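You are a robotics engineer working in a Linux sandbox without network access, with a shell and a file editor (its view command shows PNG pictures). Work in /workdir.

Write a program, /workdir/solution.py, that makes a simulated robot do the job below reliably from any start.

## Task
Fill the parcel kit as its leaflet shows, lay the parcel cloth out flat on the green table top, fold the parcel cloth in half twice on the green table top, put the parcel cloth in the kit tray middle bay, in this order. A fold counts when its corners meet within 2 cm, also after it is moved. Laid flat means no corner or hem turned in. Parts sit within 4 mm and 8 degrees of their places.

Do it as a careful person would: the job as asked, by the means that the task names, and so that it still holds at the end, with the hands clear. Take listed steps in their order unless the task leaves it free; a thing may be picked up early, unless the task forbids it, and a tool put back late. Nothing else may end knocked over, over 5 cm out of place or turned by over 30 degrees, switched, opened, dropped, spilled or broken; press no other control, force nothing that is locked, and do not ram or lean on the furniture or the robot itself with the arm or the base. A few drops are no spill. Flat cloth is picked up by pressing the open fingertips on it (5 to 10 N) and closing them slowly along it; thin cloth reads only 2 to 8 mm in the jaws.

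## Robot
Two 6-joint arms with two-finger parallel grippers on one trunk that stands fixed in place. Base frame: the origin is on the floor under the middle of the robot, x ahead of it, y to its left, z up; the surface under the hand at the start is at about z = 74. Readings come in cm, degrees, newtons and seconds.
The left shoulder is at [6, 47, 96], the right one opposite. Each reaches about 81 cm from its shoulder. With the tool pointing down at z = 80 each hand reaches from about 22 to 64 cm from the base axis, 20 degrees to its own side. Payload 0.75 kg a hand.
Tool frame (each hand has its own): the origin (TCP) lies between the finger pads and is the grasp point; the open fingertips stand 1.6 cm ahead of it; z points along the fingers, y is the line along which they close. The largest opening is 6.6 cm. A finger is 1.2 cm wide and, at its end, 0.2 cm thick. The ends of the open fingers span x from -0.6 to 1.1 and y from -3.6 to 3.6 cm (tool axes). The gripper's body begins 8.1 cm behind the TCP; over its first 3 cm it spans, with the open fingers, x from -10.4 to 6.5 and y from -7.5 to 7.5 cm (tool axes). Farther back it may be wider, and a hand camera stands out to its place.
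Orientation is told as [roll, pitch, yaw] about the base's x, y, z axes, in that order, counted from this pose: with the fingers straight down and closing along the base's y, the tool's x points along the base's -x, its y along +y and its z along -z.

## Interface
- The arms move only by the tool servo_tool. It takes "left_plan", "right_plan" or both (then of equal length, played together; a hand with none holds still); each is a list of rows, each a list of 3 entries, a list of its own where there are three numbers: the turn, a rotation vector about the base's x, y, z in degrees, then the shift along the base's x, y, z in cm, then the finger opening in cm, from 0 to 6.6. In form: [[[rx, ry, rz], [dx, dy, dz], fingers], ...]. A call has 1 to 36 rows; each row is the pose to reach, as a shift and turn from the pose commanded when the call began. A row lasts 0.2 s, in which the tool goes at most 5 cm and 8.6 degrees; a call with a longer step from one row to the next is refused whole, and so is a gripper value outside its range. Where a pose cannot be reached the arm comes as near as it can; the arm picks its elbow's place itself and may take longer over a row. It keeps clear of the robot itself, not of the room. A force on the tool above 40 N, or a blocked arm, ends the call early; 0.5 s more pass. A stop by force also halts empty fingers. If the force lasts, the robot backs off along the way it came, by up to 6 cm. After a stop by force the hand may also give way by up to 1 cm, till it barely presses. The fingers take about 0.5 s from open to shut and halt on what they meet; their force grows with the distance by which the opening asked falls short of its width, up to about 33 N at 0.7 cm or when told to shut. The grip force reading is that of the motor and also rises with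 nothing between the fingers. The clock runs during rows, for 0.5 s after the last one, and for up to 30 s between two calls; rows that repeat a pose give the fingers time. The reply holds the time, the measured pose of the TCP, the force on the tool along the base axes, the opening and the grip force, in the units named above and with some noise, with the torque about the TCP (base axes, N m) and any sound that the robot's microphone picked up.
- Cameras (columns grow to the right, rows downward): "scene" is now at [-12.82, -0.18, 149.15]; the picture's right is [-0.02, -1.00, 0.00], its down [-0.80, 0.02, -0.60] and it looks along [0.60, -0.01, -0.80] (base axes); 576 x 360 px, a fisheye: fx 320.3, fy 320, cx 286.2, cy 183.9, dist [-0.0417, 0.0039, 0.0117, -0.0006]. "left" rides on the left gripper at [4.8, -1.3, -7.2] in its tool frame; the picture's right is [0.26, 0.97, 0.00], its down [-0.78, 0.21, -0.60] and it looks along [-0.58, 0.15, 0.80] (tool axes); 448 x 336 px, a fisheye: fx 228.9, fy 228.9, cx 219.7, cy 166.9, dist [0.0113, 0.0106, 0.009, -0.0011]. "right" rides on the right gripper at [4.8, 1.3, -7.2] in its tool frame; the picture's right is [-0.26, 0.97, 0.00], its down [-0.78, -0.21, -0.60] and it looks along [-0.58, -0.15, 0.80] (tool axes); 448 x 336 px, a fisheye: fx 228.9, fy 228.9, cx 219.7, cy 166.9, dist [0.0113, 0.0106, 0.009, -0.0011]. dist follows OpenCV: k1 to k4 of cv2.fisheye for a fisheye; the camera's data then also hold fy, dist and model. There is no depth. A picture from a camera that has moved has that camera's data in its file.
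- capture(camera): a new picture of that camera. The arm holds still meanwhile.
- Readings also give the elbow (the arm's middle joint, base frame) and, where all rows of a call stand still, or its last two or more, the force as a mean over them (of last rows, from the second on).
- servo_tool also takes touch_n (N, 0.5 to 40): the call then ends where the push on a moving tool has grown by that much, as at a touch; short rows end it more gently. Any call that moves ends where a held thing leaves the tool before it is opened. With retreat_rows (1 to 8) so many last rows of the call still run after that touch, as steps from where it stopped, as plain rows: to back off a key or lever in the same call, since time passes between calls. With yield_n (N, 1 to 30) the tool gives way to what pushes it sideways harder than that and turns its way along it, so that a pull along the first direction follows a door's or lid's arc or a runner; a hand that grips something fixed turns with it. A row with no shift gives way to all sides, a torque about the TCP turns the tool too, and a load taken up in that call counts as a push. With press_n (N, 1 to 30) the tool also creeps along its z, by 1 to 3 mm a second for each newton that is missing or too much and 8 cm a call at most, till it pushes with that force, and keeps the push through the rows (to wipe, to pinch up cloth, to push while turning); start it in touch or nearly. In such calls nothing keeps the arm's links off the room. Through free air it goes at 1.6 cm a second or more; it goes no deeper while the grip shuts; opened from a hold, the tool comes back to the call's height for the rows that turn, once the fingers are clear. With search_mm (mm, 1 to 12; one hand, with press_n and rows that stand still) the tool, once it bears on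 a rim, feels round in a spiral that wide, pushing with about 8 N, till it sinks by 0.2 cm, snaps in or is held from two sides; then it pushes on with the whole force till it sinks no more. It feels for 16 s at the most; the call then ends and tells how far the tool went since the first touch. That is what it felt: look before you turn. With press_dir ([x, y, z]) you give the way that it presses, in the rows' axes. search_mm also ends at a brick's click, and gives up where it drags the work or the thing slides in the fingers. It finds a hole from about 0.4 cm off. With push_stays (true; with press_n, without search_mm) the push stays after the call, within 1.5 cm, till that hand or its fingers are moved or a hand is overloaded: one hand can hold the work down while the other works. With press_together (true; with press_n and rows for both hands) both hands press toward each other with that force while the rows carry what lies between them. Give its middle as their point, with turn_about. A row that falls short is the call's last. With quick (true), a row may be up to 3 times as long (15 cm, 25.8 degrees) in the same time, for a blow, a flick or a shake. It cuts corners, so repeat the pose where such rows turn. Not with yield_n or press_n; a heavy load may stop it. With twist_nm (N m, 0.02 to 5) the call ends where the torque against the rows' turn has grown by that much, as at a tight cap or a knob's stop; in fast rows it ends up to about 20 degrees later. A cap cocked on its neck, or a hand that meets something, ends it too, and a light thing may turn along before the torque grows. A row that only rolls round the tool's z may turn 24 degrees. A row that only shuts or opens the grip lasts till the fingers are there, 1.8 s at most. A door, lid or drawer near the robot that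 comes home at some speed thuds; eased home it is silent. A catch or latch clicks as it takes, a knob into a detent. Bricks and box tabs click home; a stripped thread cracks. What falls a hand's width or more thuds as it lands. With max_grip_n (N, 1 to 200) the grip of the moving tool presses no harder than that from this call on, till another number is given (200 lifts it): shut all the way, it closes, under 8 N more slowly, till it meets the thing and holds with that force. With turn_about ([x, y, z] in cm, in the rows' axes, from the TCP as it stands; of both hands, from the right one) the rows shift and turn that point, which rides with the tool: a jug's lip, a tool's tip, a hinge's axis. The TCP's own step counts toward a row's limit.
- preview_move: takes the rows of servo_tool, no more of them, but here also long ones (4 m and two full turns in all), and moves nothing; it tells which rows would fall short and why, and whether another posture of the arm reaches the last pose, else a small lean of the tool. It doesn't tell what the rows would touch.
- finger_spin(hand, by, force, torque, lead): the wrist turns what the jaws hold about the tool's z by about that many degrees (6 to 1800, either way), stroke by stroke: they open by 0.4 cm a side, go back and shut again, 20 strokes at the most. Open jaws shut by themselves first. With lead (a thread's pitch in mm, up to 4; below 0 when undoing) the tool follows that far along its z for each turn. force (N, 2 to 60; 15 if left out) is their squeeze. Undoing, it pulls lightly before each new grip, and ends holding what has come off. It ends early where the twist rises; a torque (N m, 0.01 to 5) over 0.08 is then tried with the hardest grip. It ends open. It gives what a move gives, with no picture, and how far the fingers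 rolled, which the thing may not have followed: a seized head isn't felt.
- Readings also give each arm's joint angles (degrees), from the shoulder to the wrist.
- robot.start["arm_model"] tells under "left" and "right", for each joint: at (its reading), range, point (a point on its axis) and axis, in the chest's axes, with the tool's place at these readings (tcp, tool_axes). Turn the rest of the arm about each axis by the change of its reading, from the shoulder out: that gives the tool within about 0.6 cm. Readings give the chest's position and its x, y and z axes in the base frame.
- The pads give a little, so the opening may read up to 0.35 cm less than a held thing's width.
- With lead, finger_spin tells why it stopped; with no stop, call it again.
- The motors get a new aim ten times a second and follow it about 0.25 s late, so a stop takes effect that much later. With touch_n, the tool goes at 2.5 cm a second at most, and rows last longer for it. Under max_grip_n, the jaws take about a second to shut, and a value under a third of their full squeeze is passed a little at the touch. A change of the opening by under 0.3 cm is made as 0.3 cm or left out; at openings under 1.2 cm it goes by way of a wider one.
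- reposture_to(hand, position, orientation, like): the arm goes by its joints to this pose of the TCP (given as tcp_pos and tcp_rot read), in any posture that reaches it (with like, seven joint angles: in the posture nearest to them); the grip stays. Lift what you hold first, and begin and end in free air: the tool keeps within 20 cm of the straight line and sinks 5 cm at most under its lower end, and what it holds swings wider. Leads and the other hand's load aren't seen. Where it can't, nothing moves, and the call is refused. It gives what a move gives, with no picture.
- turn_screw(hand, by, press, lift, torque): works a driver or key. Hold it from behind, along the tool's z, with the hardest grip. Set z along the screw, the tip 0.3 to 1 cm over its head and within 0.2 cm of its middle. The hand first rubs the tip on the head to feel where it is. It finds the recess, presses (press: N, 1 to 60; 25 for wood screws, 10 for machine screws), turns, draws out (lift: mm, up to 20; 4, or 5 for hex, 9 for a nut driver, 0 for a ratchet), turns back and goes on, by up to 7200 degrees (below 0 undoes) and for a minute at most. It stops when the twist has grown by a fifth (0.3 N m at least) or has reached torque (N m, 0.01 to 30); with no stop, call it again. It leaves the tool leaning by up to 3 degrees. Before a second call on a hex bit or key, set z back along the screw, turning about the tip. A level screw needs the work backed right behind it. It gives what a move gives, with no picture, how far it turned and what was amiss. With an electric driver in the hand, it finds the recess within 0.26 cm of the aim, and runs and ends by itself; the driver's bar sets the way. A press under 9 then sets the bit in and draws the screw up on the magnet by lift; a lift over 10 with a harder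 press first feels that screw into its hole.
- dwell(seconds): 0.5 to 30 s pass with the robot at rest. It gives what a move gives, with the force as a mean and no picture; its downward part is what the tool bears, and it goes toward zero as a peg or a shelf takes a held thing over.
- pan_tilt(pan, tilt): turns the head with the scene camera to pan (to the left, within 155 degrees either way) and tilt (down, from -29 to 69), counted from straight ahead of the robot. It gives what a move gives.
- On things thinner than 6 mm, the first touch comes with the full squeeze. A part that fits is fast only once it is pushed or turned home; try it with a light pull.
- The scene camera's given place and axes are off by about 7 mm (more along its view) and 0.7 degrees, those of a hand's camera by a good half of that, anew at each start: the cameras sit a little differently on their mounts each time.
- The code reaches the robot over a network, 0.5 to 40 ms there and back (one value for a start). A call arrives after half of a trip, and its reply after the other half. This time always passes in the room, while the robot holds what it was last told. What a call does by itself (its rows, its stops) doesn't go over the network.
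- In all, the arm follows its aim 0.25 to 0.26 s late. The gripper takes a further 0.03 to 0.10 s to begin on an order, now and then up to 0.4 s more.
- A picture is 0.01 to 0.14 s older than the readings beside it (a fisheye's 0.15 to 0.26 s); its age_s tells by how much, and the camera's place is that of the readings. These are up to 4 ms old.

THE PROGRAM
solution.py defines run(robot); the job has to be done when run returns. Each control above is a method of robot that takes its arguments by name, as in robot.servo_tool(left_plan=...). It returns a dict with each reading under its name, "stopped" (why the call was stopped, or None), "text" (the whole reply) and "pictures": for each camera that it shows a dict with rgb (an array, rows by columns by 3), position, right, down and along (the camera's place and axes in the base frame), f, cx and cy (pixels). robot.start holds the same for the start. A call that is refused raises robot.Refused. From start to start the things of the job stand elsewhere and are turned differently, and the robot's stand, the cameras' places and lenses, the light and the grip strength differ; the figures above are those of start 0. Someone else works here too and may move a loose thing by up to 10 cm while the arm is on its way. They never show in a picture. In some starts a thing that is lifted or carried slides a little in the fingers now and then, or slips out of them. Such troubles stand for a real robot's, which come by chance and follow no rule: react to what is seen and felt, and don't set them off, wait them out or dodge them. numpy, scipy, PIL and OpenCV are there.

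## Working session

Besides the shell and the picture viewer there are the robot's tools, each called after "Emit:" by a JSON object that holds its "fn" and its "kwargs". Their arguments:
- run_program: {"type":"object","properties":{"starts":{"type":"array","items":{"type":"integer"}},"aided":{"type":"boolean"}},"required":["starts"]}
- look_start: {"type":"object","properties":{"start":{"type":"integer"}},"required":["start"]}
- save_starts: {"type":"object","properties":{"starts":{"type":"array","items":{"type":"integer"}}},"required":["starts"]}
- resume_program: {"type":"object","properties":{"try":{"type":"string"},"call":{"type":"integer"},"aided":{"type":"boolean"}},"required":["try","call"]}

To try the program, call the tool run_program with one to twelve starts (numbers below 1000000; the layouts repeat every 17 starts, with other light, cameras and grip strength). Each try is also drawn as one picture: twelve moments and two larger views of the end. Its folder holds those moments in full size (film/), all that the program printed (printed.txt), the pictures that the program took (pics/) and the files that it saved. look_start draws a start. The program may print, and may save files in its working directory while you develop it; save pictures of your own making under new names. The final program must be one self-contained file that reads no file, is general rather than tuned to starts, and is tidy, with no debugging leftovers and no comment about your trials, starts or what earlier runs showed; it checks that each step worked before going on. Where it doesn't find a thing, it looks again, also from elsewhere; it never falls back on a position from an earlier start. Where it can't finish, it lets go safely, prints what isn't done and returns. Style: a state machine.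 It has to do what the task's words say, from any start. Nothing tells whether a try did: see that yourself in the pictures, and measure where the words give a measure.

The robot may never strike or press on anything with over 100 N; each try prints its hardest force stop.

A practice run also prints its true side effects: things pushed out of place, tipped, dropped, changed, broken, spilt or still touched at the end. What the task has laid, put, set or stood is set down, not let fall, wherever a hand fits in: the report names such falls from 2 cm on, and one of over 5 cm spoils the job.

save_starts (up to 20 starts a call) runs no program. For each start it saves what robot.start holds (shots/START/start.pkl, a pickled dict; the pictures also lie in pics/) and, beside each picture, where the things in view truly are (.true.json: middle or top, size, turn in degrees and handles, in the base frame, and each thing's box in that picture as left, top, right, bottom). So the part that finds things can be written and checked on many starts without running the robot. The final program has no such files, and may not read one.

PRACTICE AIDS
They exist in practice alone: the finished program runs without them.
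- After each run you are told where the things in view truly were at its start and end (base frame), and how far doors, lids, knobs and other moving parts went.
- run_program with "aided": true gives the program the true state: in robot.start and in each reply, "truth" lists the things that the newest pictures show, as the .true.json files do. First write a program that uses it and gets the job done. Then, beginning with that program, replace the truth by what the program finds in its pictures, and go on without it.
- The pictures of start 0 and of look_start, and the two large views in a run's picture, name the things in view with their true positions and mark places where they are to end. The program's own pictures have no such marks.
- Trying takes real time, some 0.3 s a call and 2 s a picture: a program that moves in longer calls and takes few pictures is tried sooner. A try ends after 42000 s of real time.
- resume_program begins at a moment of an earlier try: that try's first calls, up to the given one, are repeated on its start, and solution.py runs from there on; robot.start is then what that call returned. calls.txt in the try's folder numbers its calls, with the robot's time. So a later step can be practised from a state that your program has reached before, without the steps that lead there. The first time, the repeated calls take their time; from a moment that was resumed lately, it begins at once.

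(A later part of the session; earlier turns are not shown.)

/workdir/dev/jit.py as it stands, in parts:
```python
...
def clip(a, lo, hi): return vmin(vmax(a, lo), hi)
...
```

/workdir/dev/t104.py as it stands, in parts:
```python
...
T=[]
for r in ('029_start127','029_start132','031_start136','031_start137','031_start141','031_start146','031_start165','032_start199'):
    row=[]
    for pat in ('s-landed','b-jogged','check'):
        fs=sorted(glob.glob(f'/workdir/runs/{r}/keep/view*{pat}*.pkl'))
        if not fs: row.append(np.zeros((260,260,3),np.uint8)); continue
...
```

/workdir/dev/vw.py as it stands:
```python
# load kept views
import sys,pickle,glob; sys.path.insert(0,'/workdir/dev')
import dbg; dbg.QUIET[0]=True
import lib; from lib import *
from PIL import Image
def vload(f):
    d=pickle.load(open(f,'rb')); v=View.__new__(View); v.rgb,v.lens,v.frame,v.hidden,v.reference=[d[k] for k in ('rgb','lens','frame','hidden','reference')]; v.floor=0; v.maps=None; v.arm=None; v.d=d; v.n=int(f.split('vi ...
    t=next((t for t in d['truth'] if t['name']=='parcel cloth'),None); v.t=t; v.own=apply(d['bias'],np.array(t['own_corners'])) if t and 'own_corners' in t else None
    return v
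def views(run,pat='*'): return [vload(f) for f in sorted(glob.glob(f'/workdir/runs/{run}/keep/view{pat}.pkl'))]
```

```bash
cd /workdir; grep -n "^BLACK\|^PINK\|^TRAY\|^REEL\|^BOTTLE\|^CANDLE\|^WAX\|^SEAL" -A2 src/b_vision.py | head -50; grep -n "class Kit" -A40 src/f_kit.py | head -80; cat dev/t94.py; sed -n 150,200p dev/dbg.py
```

```text
556:TRAY = Tray()
557:BLACK = Block("black foam block", ("black", "robot"),
558-              [(-9.0, 1.82, False), (-3.0, 1.72, False), (3.0, 1.72, False), (9.0, 1.82, False)])
559:PINK = Block("pink foam block", ("pink",),
560-             [(-9.3, 1.12, False), (-4.65, 0.92, True), (0, 1.32, False), (4.65, 0.92, True), (9.3, 1.12, False)])
561:REEL = Part("thread reel", [(("thread",), [(0, 1.68), (6.2, 1.68)])], 5.5, reversible=True, akin=("wood",))
562:BOTTLE = Part("gum bottle", [(("amber",), [(0, 1.6), (5.4, 1.6), (6.3, 1.05)]),
563-                             (("cap",), [(6.3, 1.05), (7.9, 1.05)])], 5.2, akin=("white", "tinted"), label=("cloth",))
564:CANDLE = Part("candle", [(("white", "tinted"), [(0, 1.0), (8.0, 1.0)])], 6.7, akin=("cloth",))
565:WAX = Part("wax stick", [(("wax", "dark wax"), [(0, 0.8), (9.0, 0.8)])], 7.5, sides=4, reversible=True,
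566-           akin=("handle",))
567:SEAL = Part("parcel seal", [(("amber",), [(0, 1.22), (0.45, 1.22), (1.0, 0.55)]), (("amber",), [(1.0, 0.5), (1.7, 0.5)]),
568-                            (("handle",), [(1.7, 0.6), (5.0, 1.25), (7.6, 1.15), (8.4, 0.45)])], 6.6)
569-LEAFLET = Leaflet()
71:class Kit:
72-    """Takes the blocks and parts and seats them, in the leaflet's order."""
73-
74-    def __init__(self, rig, finder):
75-        self.rig, self.finder = rig, finder
76-        self.shunned = []
77-        self.slots = [Slot(shape, finder.tray, (0, side * TRAY.SIDE_BAY, TRAY.FLOOR + 4))
78-                      for shape, side in ((BLACK, 1), (PINK, -1))]
79-        for shape, block, holes in ((REEL, finder.black, (0, 3)), (BOTTLE, finder.black, (1, 2)),
80-                                    (CANDLE, finder.pink, (0, 4)), (WAX, finder.pink, (1, 3)), (SEAL, finder.pink, (2,))):
81-            self.slots += [Slot(shape, block, (block.shape.holes[k][0], 0, -4)) for k in holes]
82-
83-    @property
84-    def slot(self):
85-        return next((slot for slot in self.slots if not slot.thing), None)
86-
87-    # ------------------------------------------------------------ planning
88-
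89-    def picks(self, arm, thing):
90-        """The best (cost, tool pose, pose in the hand) for each way to hold the thing, cheapest first."""
91-        shape, best = thing.shape, {}
92-        variants = [thing.T]
93-        if not thing.standing and shape.reversible:
94-            variants.append(thing.T @ pose(shape.length * Z, turn(0, 180)))
95-        for k, T in enumerate(variants):
96-            poses, costs, labels = grasps(shape, T)
97-            costs = costs + self.rig.effort(arm, poses, backed(poses, 7), wide(shape), [thing])
98-            for n in np.argsort(costs)[:np.isfinite(costs).sum()]:
99-                if (k, labels[n]) not in best:
100-                    best[k, labels[n]] = costs[n], poses[n], gripped(shape, inv(poses[n]) @ T)
101-        return sorted(best.values(), key=lambda entry: entry[0])
102-
103-    def seat_pose(self, held, spins):
104-        poses = self.slot.T @ pose(R=turn(2, spins)) @ inv(held)
105-        poses[..., 2, 3] += np.maximum(0.05, self.slot.host.T[2, 3] + 0.25 - lowest_tip(poses))
106-        return poses
107-
108-    def seating(self, helds):
109-        """For each pose in the right hand, the cost and the spin of the best way to seat it."""
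110-        slot = self.slot
111-        poses = self.seat_pose(np.array(helds)[:, None], slot.spins).reshape(-1, 4, 4)
# every cloth state of the final build on the kinematic stand-in (needs no logs)
exec(open('/workdir/dev/t22.py').read().split('for s in eval')[0])
def cut(F,ds):
    P=[]
    for k,d in enumerate(ds): P+=[F[k]+1.41*d*unit(F[k-1]-F[k]),F[k]+1.41*d*unit(F[k-3]-F[k])] if d else [F[k]]
    return np.array(P)
def both(job):
    a=step(job,'inspect'); n=a.split('>')[1].rsplit(' ',2)[0]; b=step(job,n); print('  ',a,b,flush=True); return b.split('>')[1].rsplit(' ',2)[0]
s=int(sys.argv[1]); job=fake.make(G,s); R=job.rig.robot; c=job.cloth; c.hands.stretch=lambda p:36.8
w=Thing(next(t.shape for t in job.finder.parts if t.shape.name=='wax stick'),pose((21,0,74.8),rot(90*X))); t0=R.t; job.kit.draw_clear(w); print('draw clear',pos(w.T),R.t-t0)
t=next(t for t in R.truth if t['name']=='parcel cloth'); R.poly=cv2.convexHull(np.float32(np.array(t['corners']+t['own_corners'])[:,:2]))[:,0]
both(job); F=rect(c.place,SHORT*X,LONG*Y); R.poly=cut(F,(2.2,0,0,0))
print(step(job,'inspect')); keep=R.poly; R.poly=keep+6*Y; print(step(job,'pull'),step(job,'regain')); R.poly=keep; print(step(job,'inspect')); R.poly=keep+6*Y; print(step(job,'pull'),c.diagonal); R.poly=keep
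for k in range(0): both(job)
print(c.remedies, step(job,'spread'), step(job,'inspect'), step(job,'fetch'), step(job,'regain')); R.poly=F
while c.folds==0: both(job)
R.poly=rect(on_table(c.expected.mean(0)),15*X,42*Y); both(job)
for k in range(3):
    m=c.expected; a=c.closed; R.poly=rect(on_table((m.min(0)+m.max(0))/2),21*a,15.6*np.cross(Z,a)); n=both(job)
    if n=='square': break
    print(step(job,n))
print(step(job,'square'),step(job,'check'))
Job.SECONDS=0; R.poly=F; c.folds=0; job.run('inspect'); print('ended')
    if c.folds:
        log('XP verdict',c.folds,fault); quick(c,'looked')
        return None if V.get('go on') else fault
    e=errors(C); worst=np.linalg.norm(e,axis=1).max()
    log('XP verdict',0,fault,'| worst %.1f'%worst,e.round(1).tolist(),'z',(C[:,2]-74).round(1).tolist(),'open',tc()['lies_open'],c.remedies)
    if not fault and worst>V.get('worst',1.5) and V.get('veto',0)>0: V['veto']-=1; return 'VETO'
    return fault
```

```bash
cd /workdir/dev; ls ../runs/032_start199/film | tail -4; cat > t106.py <<'EOF'
from vw import *
import os
T=[]
for r in ('029_start127','029_start133','031_start146','032_start199','031_start137','031_start141','031_start136','031_start165'):
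    row=[]
    for pat in ('s-taken','s-landed','check'):
        fs=sorted(glob.glob(f'/workdir/runs/{r}/keep/view*{pat}*.pkl'))
        v=vload(fs[-1]); f=v.rgb.astype(np.float32); im=np.uint8(np.clip((f/np.percentile(f,97))**1.6*240,0,255))
        im=cv2.resize(im,(320,240),interpolation=cv2.INTER_AREA); cv2.putText(im,r[-3:]+pat,(2,12),0,.45,(0,255,255),1)
        row.append(im)
    T.append(np.hstack(row))
Image.fromarray(np.vstack([np.hstack(T[i:i+2]) for i in range(0,8,2)])).save('../pics/t106.png')
EOF
python3 t106.py
```

```text
08_819s.png
09_892s.png
10_980s.png
11_1067s.png
```

```bash
cd /workdir; ls; ls src dev | head -200; wc -l src/*.py solution.py
```

```text
dev
final_034.py
pics
runs
shots
solution.py
src
src_014
src_015
src_016
src_016b
src_017
src_020
src_021
src_022
src_023
src_025
src_026
src_027
src_031
src_032
src_032b
src_033
src_034
start0
dev:
__pycache__
a1.py
bench.pkl
build.py
cal1.pkl
cal1.py
cal2.py
cal2g.py
cal3.py
cal4.py
cal_0.pkl
cal_10.pkl
cal_7.pkl
cam.py
carve.py
ck.py
col.py
crop.py
cv.py
d1.py
dbg.py
e1.py
e10.py
e11.py
e12.py
e13.py
e14.py
e15.py
e2.py
e3.py
e4.py
e5.py
e6.py
e7.py
e8.py
e8_tail.py
e9.py
e9_tail.py
ed.py
fake.py
fit0.py
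flatlog.py
folds.pkl
hangs.py
inhand.pkl
inhand_fits.pkl
jit.py
kin.py
lib.py
m.py
m1.py
ol.py
outlines.pkl
p1.py
p2.py
prim.py
q1.py
queue.json
r34.py
resume.txt
rounds.py
s1.py
s2.py
s3.out
s3.py
sim.py
strat.py
t1.py
t10.py
t100.py
t101.py
t102.py
t103.py
t104.py
t105.py
t106.py
t11.py
t12.py
t13.py
t14.py
t15.py
t16.py
t17.py
t18.py
t19.py
t2.py
t20.py
t21.py
t22.py
t23.py
t24.py
t25.py
t26.py
t27.py
t28.py
t3.py
t30.py
t31.py
t32.py
t33.py
t34.py
t35.py
t36.py
t37.py
t38.py
t39.py
t4.py
t40.py
t41.py
t42.py
t43.py
t44.py
t45.py
t46.py
t47.py
t48.py
t49.py
t5.py
t50.py
t51.py
t52.py
t53.py
t54.py
t55.py
t56.py
t57.py
t58.py
t59.py
t6.py
t60.py
t61.py
t62.py
t63.py
t64.py
t65.py
t66.py
t67.py
t68.py
t69.py
t7.py
t70.py
t71.py
t72.py
t73.py
t74.py
t75.py
t76.py
t8.py
t80.py
t81.py
t82.py
t83.py
t84.py
t85.py
t86.py
t87.py
t88.py
t89.py
t9.py
t90.py
t91.py
t92.py
t93.py
t94.py
t95.py
t96.py
t97.py
t98.py
t99.pkl
t99.py
tickets
tl.py
tl2.py
tops.py
tops2.py
tow.py
tow2.py
tow3.py
undef.py
vw.py
xl.sh
xp.py
z2.py
zoom.py
zoom1.py

src:
a_base.py
b_vision.py
c_calib.py
d_rig.py
e_find.py
e_outline.py
f_kit.py
g_cloth.py
h_cloth.py
z_job.py
   329 src/a_base.py
   571 src/b_vision.py
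    58 src/c_calib.py
   316 src/d_rig.py
   288 src/e_find.py
   182 src/e_outline.py
   576 src/f_kit.py
   374 src/g_cloth.py
   668 src/h_cloth.py
   185 src/z_job.py
  3447 solution.py
  6994 total
```

View /workdir/pics/t106.png

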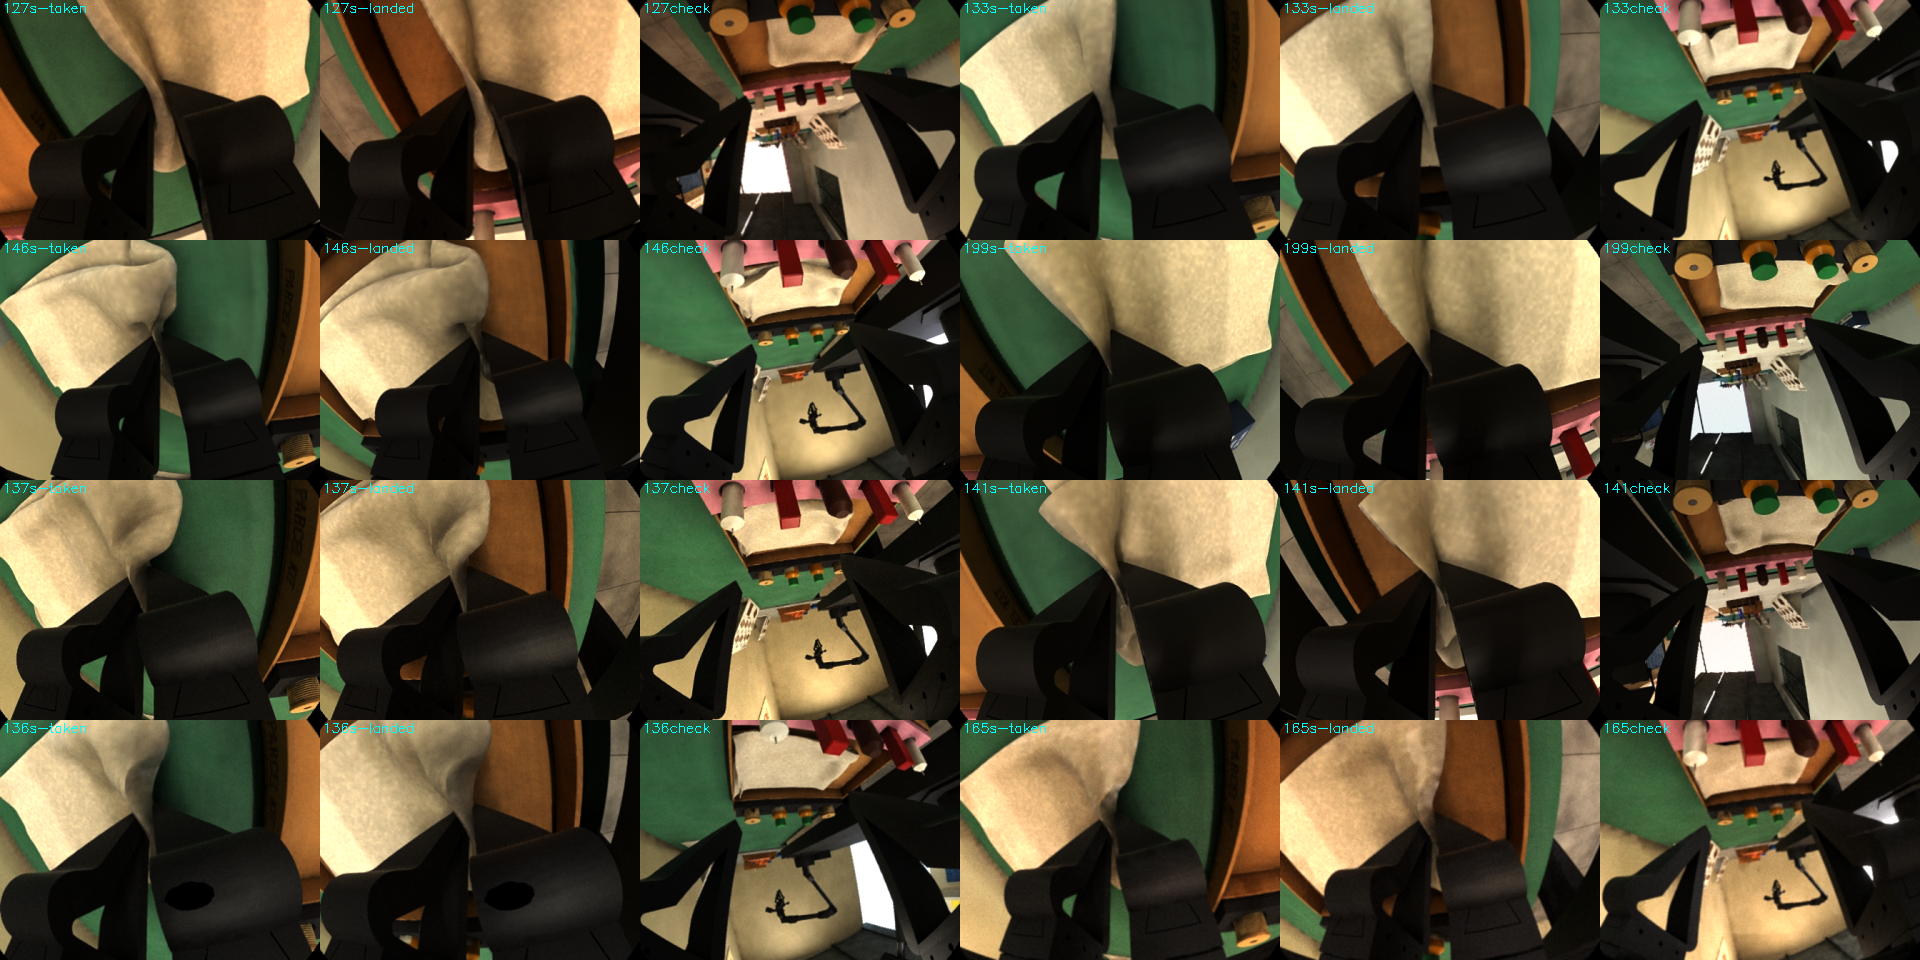

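```bash
cd /workdir; cat src/g_cloth.py
```

```text
# ---------------------------------------------------------------- handling cloth

PLY = 0.1
LEANS = np.array([np.zeros(3)] + [angle * axis for angle in (12, 24, 36, 48) for axis in ring(12)])
LEANED = np.array([rot(lean) for lean in LEANS])


def trailing(end, away, length, drag, slack=0.0):
    """Stops that lay hanging cloth down so that it trails from just short of end in the direction away.

    It hangs taut all the way, so its tail is dragged a little; any slack is piled up halfway along.
    """
    laid, dragged, piled = np.array([[-0.12, 0.04, 0.16, 0.33, 0.55, 0.78, 0.92], [0, 0.25, 0.6, 0.7, 0.8, 0.9, 0.97],
                                     [1, 1, 1, 1, 0, 0, 0]])[..., None]
    length -= slack
    return (end + (length * (1 - laid.clip(0)) ** 1.7 + drag * (1 - dragged)) * away
            + (length * (1 - laid) + slack * piled + 0.7) * Z)


def grazing(tips, length, run):
    """Stops that sweep hanging cloth ahead over the table, from so far before the place for its tips, and then lay it down."""
    ahead = np.r_[-run, 2.5 - run, np.array([0.11, 0.47, 0.77, 0.93, 1]) * (length + 0.5)]
    heights = np.r_[length + 5.2, length + 2.8, np.array([0.84, 0.6, 0.3, 0.1, 0]) * length + 0.7]
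    return tips + ahead[:, None] * X + heights[:, None] * Z


def upright_yaw(T):
    return heading(swing(T[:3, 2], -Z) @ T[:3, 1]) - 90


def contact(T):
    """The point of the shut fingertips that bears on the table at this pose, in the tool's axes."""
    return PAD - 0.85 * np.clip(T[..., 2, :1] / 0.2, -1, 1) * X


class Grab:
    """A pinch: the open fingertips stand about a point, and close along a heading, give or take the slack.

    The cloth is then taken through the stops, with the hand's spins about the vertical; a stop is a
    place for the fingertips in the air, or another grab on the table.
    """

    def __init__(self, point, closing, opening, slack=0):
        self.point, self.closing, self.opening, self.slack = point, closing, opening, slack
        self.draw, self.stops, self.spins = np.zeros(3), (), ()
        self.widths, self.force = (0.12, OPEN), 9

    def attitudes(self, yaw):
        """The orientations of the tool that serve at this yaw, and their costs."""
        pitches = np.arange(-48, 49, 4)
        return tool(yaw, pitches), (pitches / 28) ** 2

    def shutting(self, T, share):
        """The tool's pose when the fingers have shut by this share, if it stood at T with them open."""
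        return T

    def opening_out(self, T, share):
        """The tool's pose when the fingers have opened by this share, if it stood at T with them shut."""
        return shifted(T, -0.9 * share * self.draw)

    def vary(self, width):
        """Changes the grab after it has ended at a wrong width; tells how far that moves the shut fingers."""
        self.opening = min(self.opening + 0.4, OPEN)
        return np.zeros(3)

    @classmethod
    def skid(cls, points, closings, opening, slack=0):
        """A grab that is not shut, but slides on the table through these points."""
        grab, *stops = (cls(point, closing, opening, slack=slack) for point, closing in zip(points, closings))
        grab.stops, grab.spins = stops, np.array(closings[1:]) - closings[0]
        return grab


class Touch(Grab):
    """Fingertips that only bear on a point, so that the hand may lean any way."""

    def attitudes(self, yaw):
        return LEANED @ tool(yaw), (norm(LEANS) / 30) ** 2


class Ear:
    """A corner whose edges run along and across."""

    def __init__(self, tip, along, across):
        self.tip, self.axes = tip, np.array([along, across])


class Shove(Grab):
    """A pinch at an edge: the outer finger sets out so far inside an ear's edges, and shoves it to the inner one.

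    That one stands still, higher by the thickness of the cloth under it; the hand moves on by its draw.
    The rises tell, for two shares of the shutting, by how many of these thicknesses it is to be higher.
    """

    def __init__(self, ear, margins, opening, thickness, widths=(0.12, OPEN)):
        self.along, self.across = ear.axes
        super().__init__(ear.tip + margins @ ear.axes + opening / 2 * self.along, heading(self.along), opening)
        self.draw, self.thickness, self.widths = opening / 2 * self.along, thickness, widths
        self.rises = ((0, 0.6), (0.9, 1.35))

    def heel(self, slope):
        return rot(np.degrees(slope) * np.cross(self.along, Z))

    def attitudes(self, yaw):
        R, costs = super().attitudes(yaw)
        return self.heel(self.thickness / self.opening) @ R, costs

    def fingertip(self, T, opening):
        """Where the outer fingertip bears; for an opening below zero, the inner one."""
        return apply(T, contact(T) - opening / 2 * np.sign(T[:3, 1] @ self.along) * Y)

    def rocked(self, T, opening, slope, place):
        """The pose that is steeper than T by this slope, and has that fingertip at this place."""
        return pose(place, self.heel(slope)) @ shifted(T, -self.fingertip(T, opening))

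    def shutting(self, T, share):
        opening = max(self.opening * (1 - share), 2 * self.thickness)
        slope = min(self.thickness * np.interp(share, *self.rises) / opening, 0.24)
        return self.rocked(T, opening, slope - self.thickness / self.opening,
                           self.fingertip(T, self.opening) + (self.opening - opening) * self.along)

    def vary(self, width):
        wider, shift = (-0.5, -0.5 * self.along) if width > self.widths[1] else (0.3, 0.6 * self.across)
        self.opening = min(self.opening + wider, OPEN)
        self.draw = self.opening / 2 * self.along
        return shift


class Hands:
    """Pinches cloth with one hand or both, carries it and lays it down."""

    def __init__(self, rig, cloth):
        self.rig, self.cloth = rig, cloth

    @property
    def holding(self):
        return [arm for arm in self.rig.arms if arm.grip == 0 and not arm.load and arm.width > 0.07]

    # ------------------------------------------------------------ planning

    def stances(self, arm, stop, yaw):
        """Poses and costs at a stop, for a hand that comes with about this yaw."""
        if isinstance(stop, Grab):
            _, poses, costs = zip(*self.footings(arm, stop, yaw + wrap(stop.closing + 90 - yaw, 180)))
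            return np.concatenate(poses), np.concatenate(costs)
        R = LEANED @ tool(yaw)
        poses = pose(stop - R @ PAD, R)
        return poses, (norm(LEANS) / 30) ** 2 + self.rig.effort(arm, poses, poses, 1.5, [self.cloth])

    def footings(self, arm, grab, yaw):
        """For each yaw about this one: that yaw, and poses and costs for the shut fingers."""
        for off in range(-grab.slack, grab.slack + 1, 15):
            R, costs = grab.attitudes(yaw + off)
            poses = pose(grab.point, R) @ pose(-contact(R))
            poses[:, 2, 3] += grab.point[2] - lowest_tip(poses, grab.opening)
            efforts = self.rig.effort(arm, poses, shifted(poses, 5 * Z), grab.opening, [self.cloth])
            if grab.draw.any():
                poses = shifted(poses, grab.draw)
                efforts = np.maximum(efforts, self.rig.effort(arm, poses, poses, 1.5, [self.cloth]))
            yield yaw + off, poses, costs + (off / 25) ** 2 + efforts

    def pinches(self, arm, grab):
        return [entry for flip in (-90, 90) for entry in self.footings(arm, grab, grab.closing + flip)
                if np.isfinite(entry[2]).any()]

    def ease(self, arm, grab):
        return min((costs.min() for _, _, costs in self.pinches(arm, grab)), default=np.inf)

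    def courses(self, arm, grab):
        """For each yaw at which the hand can pinch: the poses and costs at the pinch and at each stop."""
        for yaw, poses, costs in self.pinches(arm, grab):
            course = [(poses, costs)]
            for stop, spin in zip(grab.stops, grab.spins):
                course.append(self.stances(arm, stop, yaw + spin))
                if not np.isfinite(course[-1][1]).any():
                    break
            else:
                yield course

    def together(self, choices, before):
        """The cheapest cost and poses, one of each hand's choices, that keep the hands apart."""
        ranked = []
        for arm, (poses, costs) in choices.items():
            if before:
                jumps = np.abs(arm.ik(poses)[0] - arm.ik(before[arm])[0]).max(1)
                costs = np.where(jumps < 150, costs + norm(poses[:, :3, 2] - before[arm][:3, 2]), np.inf)
            best = np.argsort(costs)[:min(28, np.isfinite(costs).sum())]
            centres, radii = arm.balls(poses[best], 2.5)
            ranked.append([(costs[k], poses[k], (own, radii)) for k, own in zip(best, centres)])
        for entries in sorted(itertools.product(*ranked), key=lambda entries: sum(e[0] for e in entries)):
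            if len(entries) == 1 or apart(entries[0][2], entries[1][2]) > 2.0:
                return sum(e[0] for e in entries), {arm: e[1] for arm, e in zip(choices, entries)}
        return np.inf, None

    def plan(self, grabs):
        """The hands' cheapest poses at the pinch and at each stop; None if there are none."""
        def least(courses):
            return sum(costs.min() * (0.2 if k else 1) for course in courses for k, (_, costs) in enumerate(course))

        best = (np.inf, None)
        options = itertools.product(*(list(self.courses(arm, grab)) for arm, grab in grabs.items()))
        for courses in sorted(options, key=least)[:25]:
            total, plan = 0, []
            for choices in zip(*courses):
                if max(total, least(courses)) < best[0]:
                    cost, poses = self.together(dict(zip(grabs, choices)), plan and plan[-1])
                    total += cost * (0.2 if plan else 1)
                    plan.append(poses)
            if len(plan) == len(courses[0]) and total < best[0]:
                best = (total, plan)
        return best[1]

    def onward(self, stops):
        """The poses that take the hands on through these stops; None if there are none."""
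        plan = [{arm: arm.tcp for arm in stops}]
        for own in zip(*stops.values()):
            choices = {arm: self.stances(arm, stop, upright_yaw(arm.tcp)) for arm, stop in zip(stops, own)}
            plan.append(self.together(choices, plan[-1])[1])
            if not plan[-1]:
                return None
        return plan[1:]

    # ------------------------------------------------------------ moving

    def staging(self, arm, T, away):
        """A pose in free air, farther from the other hand, from which the tool glides to T."""
        poses = np.array([shifted(T, 1.5 * away + back * unit(arm.shoulder - pos(T)) + up * Z)
                          for back, up in ((5, 3), (5, 8), (2.5, 8), (0, 8))] + [T])
        ways = np.array([shifted(T, share * (pos(poses) - pos(T))) for share in (1, 0.7, 0.4)])
        gaps = self.rig.clearance(arm, ways.reshape(-1, 4, 4), alone=True).reshape(3, -1) + [[0], [0.5], [1]]
        return poses[np.where(arm.ik(poses)[1] > 0, np.minimum(gaps.min(0), 2.0), -np.inf).argmax()]

    def hover(self, grabs, poses):
        """Brings the hands over the places where their grabs begin, and parks a hand that has none."""
        for arm in poses:
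            arm.grip = grabs[arm].opening
        above = {arm: shifted(T, 5 * Z - grabs[arm].draw) for arm, T in poses.items()}
        goals = {arm: arm.park for arm in self.rig.arms if norm(pos(arm.tcp) - pos(arm.park)) > 3} | above
        crowded = len(above) == 2 and apart(*(arm.balls(T, OPEN) for arm, T in above.items())) < 7
        if crowded:
            middle = np.mean([pos(T) for T in above.values()], 0)
            goals = {arm: self.staging(arm, T, unit(pos(T) - middle)) for arm, T in above.items()}
        self.rig.go_all(goals)
        if crowded:
            self.rig.glide({arm: [T] for arm, T in above.items()})

    def press(self, poses, force):
        """Presses the fingertips down at these poses; gives the poses at which they bear."""
        def push(poses):
            self.rig.must({arm: np.array([arm.pressing(arm.ik(T)[0], share * force) for share in (0, 0.4, 0.8, 1)])
                           for arm, T in poses.items()}, free=False, cloth=True)

        self.rig.glide({arm: [shifted(T, 0.3 * Z)] for arm, T in poses.items()}, 0.6, free=False, cloth=True)
        push(poses)
        gaps = {arm: arm.tcp[2, 3] - T[2, 3] for arm, T in poses.items()}
        others = {arm: shifted(poses[arm], (gap - 0.07 * (gap > 0)) * Z) for arm, gap in gaps.items() if not -0.2 < gap < 0.16}
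        if others:
            push(others)
        log('pressed', [(pos(a.tcp) - pos(T), a.force, a.tcp[2, 1] * 57, a.tcp[2, 0] * 57) for a, T in poses.items()])  # DBG
        return poses | others

    def stroke(self, poses, ways, openings, force):
        """Presses the fingertips down and takes them along their ways, while they slowly go to these openings."""
        poses = self.press(poses, force)
        rows = int(max(abs(openings[arm] - arm.width) for arm in poses) / 0.35) + 1
        paths = {arm: np.array([arm.pressing(arm.ik(ways[arm](T, share))[0], force)
                                for share in np.linspace(0, 1, rows + 1)[1:]]) for arm, T in poses.items()}
        self.rig.must(paths, free=False, openings=openings, cloth=True, max_grip_n=200)
        log('stroked', [(pos(a.tcp) - pos(ways[a](T, 1)), a.force, a.width) for a, T in poses.items()])  # DBG

    def level(self, shoves, poses):
        """Feels for the table with the outer fingers and for the cloth with the inner ones; gives the poses at which both bear."""
        felt = {arm: [] for arm in poses}
        for side in (1, -1):
            openings = {arm: side * arm.width for arm in poses}
            self.press({arm: shoves[arm].rocked(T, openings[arm], 0.09 * side, shoves[arm].fingertip(T, openings[arm]))
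                        for arm, T in poses.items()}, 5)
            for arm, T in poses.items():
                felt[arm].append((shoves[arm].fingertip(arm.tcp, openings[arm]) - shoves[arm].fingertip(T, openings[arm]))[2])
        log('level', [(a.name, shoves[a].thickness, 'table', felt[a][0], 'rise', shoves[a].thickness + felt[a][1] - felt[a][0]) for a in poses])  # DBG
        return {arm: shoves[arm].rocked(poses[arm], arm.width, np.clip(inner - outer, -0.25, 0.25) / arm.width,
                                        shoves[arm].fingertip(poses[arm], arm.width) + outer * Z)
                for arm, (outer, inner) in felt.items()}

    def drag(self, plan, force):
        """Presses the fingertips on the cloth at the plan's first poses, and slides it along through the others."""
        self.press(plan[0], force)
        for before, poses in zip(plan, plan[1:]):
            self.rig.glide({arm: [shifted(T, (arm.tcp - before[arm])[2, 3] * Z)] for arm, T in poses.items()},
                           1.8, force, free=False, cloth=True)
            log('dragged', [(pos(a.tcp) - pos(T), a.force, np.degrees(np.arccos(-T[2, 2]))) for a, T in poses.items()])  # DBG
        self.lift(plan[0], 7)

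    def lift(self, arms, height):
        """Raises the fingertips to this height, whether or not the pleats stay in them."""
        self.rig.glide({arm: [shifted(arm.tcp, (TABLE + height - lowest_tip(arm.tcp)) * Z)] for arm in arms},
                       0.9, free=False, cloth=True)

    def take(self, grabs, poses):
        """Pinches until each hand holds cloth as thick as its grab is to catch."""
        for attempt in range(4):
            starts = {arm: shifted(T, -grabs[arm].draw) for arm, T in poses.items()}
            self.rig.glide({arm: [shifted(T, Z)] for arm, T in starts.items()})
            if all(isinstance(grab, Shove) for grab in grabs.values()):
                starts = self.level(grabs, starts)
            self.stroke(starts, {arm: grabs[arm].shutting for arm in poses}, dict.fromkeys(poses, 0),
                        attempt + max(grabs[arm].force for arm in poses))
            self.lift(poses, 2.0)
            log('lifted', attempt, [(a.name, grabs[a].opening, a.width) for a in poses]); dbg.shots(self, 'pinched')  # DBG
            poses = {arm: T for arm, T in poses.items() if arm.width < 0.07
                     or attempt < 2 and not grabs[arm].widths[0] <= arm.width <= grabs[arm].widths[1]}
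            if not poses:
                return
            widths = {arm: arm.width for arm in poses}
            if any(grabs[arm].draw.any() for arm in poses):
                self.undo(grabs, poses)
            poses = {arm: shifted(T, grabs[arm].vary(widths[arm])) for arm, T in poses.items()}
            self.rig.fingers({arm: grabs[arm].opening for arm in poses})
        raise Retry("a pinch caught no cloth")

    def carry(self, plan, step=2.0, free=False):
        if not plan:
            raise Retry("the hands cannot carry the cloth that way")
        self.rig.glide({arm: [poses[arm] for poses in plan] for arm in plan[0]}, step, free=free, cloth=True)
        if len(self.holding) < len(plan[0]):
            raise Retry("the cloth has left the fingers")

    def stretch(self, poses):
        """Draws the hands apart along y until the cloth holds them back; tells how far apart they are then."""
        (left, right), lags = self.rig.arms, []
        for _ in range(22):
            poses = {left: shifted(poses[left], 0.8 * Y), right: shifted(poses[right], -0.8 * Y)}
            self.carry([poses], 1.0)
            span = norm(apply(left.tcp, PAD) - apply(right.tcp, PAD))
            lags.append((poses[left] - poses[right] - left.tcp + right.tcp)[1, 3])
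            if lags[-1] > min(lags) + 0.8 or span > 41:
                break
        log('stretch', span, lags)  # DBG
        return span

    def undo(self, grabs, poses):
        """Opens the fingers while they press, which smooths the cloth between them."""
        self.stroke(poses, {arm: grabs[arm].opening_out for arm in poses}, {arm: grabs[arm].opening for arm in poses}, 6)
        self.lift(poses, 1.8)

    def lay(self, grabs, plan):
        """Carries the cloth along the plan, undoes the pinches at its end, and draws the hands back."""
        self.carry(plan and plan[:-1] + [{arm: shifted(T, up * Z) for arm, T in plan[-1].items()} for up in (2.4, 0.9)], 1.7)
        dbg.shots(self, 'landing')  # DBG
        self.undo(grabs, plan[-1])
        self.rig.glide({arm: [shifted(arm.tcp, 7 * Z)] for arm in grabs})

    def loosen(self, arms, opening, move, way_out):
        """Opens the fingers a little while the hands make a small move, and draws them out of the cloth."""
        self.rig.glide({arm: [shifted(arm.tcp, move)] for arm in arms}, norm(move) / 4, free=False, cloth=True,
                       openings=dict.fromkeys(arms, opening))
        self.rig.glide({arm: [shifted(arm.tcp, way_out + onward) for onward in (0, 6 * Z + 2 * unit(arm.shoulder - pos(arm.tcp)))]
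                        for arm in arms}, 1.2, free=False, cloth=True)

    def wipe(self, arm, shoves):
        """Smooths ears outward where the hand reaches them: the inner finger pins the cloth while the other sweeps over it."""
        for shove in shoves:
            plan = self.onward({arm: [shove]})
            log('wipe', shove.point[:2], plan and plan[0][arm])  # DBG
            if plan:
                self.rig.glide({arm: [shifted(plan[0][arm], 3.5 * Z)]}, 1.5, openings={arm: 0.9})
                self.stroke(plan[0], {arm: shove.opening_out}, {arm: OPEN}, 5)
                self.lift([arm], 8)
                dbg.status('wiped')  # DBG

    def release(self, arms):
        self.rig.fingers({arm: 4.0 for arm in arms}, step=1.5)
        self.rig.glide({arm: [shifted(arm.tcp, 2 * Z), shifted(arm.tcp, 9 * Z)] for arm in arms}, 1.8)
```

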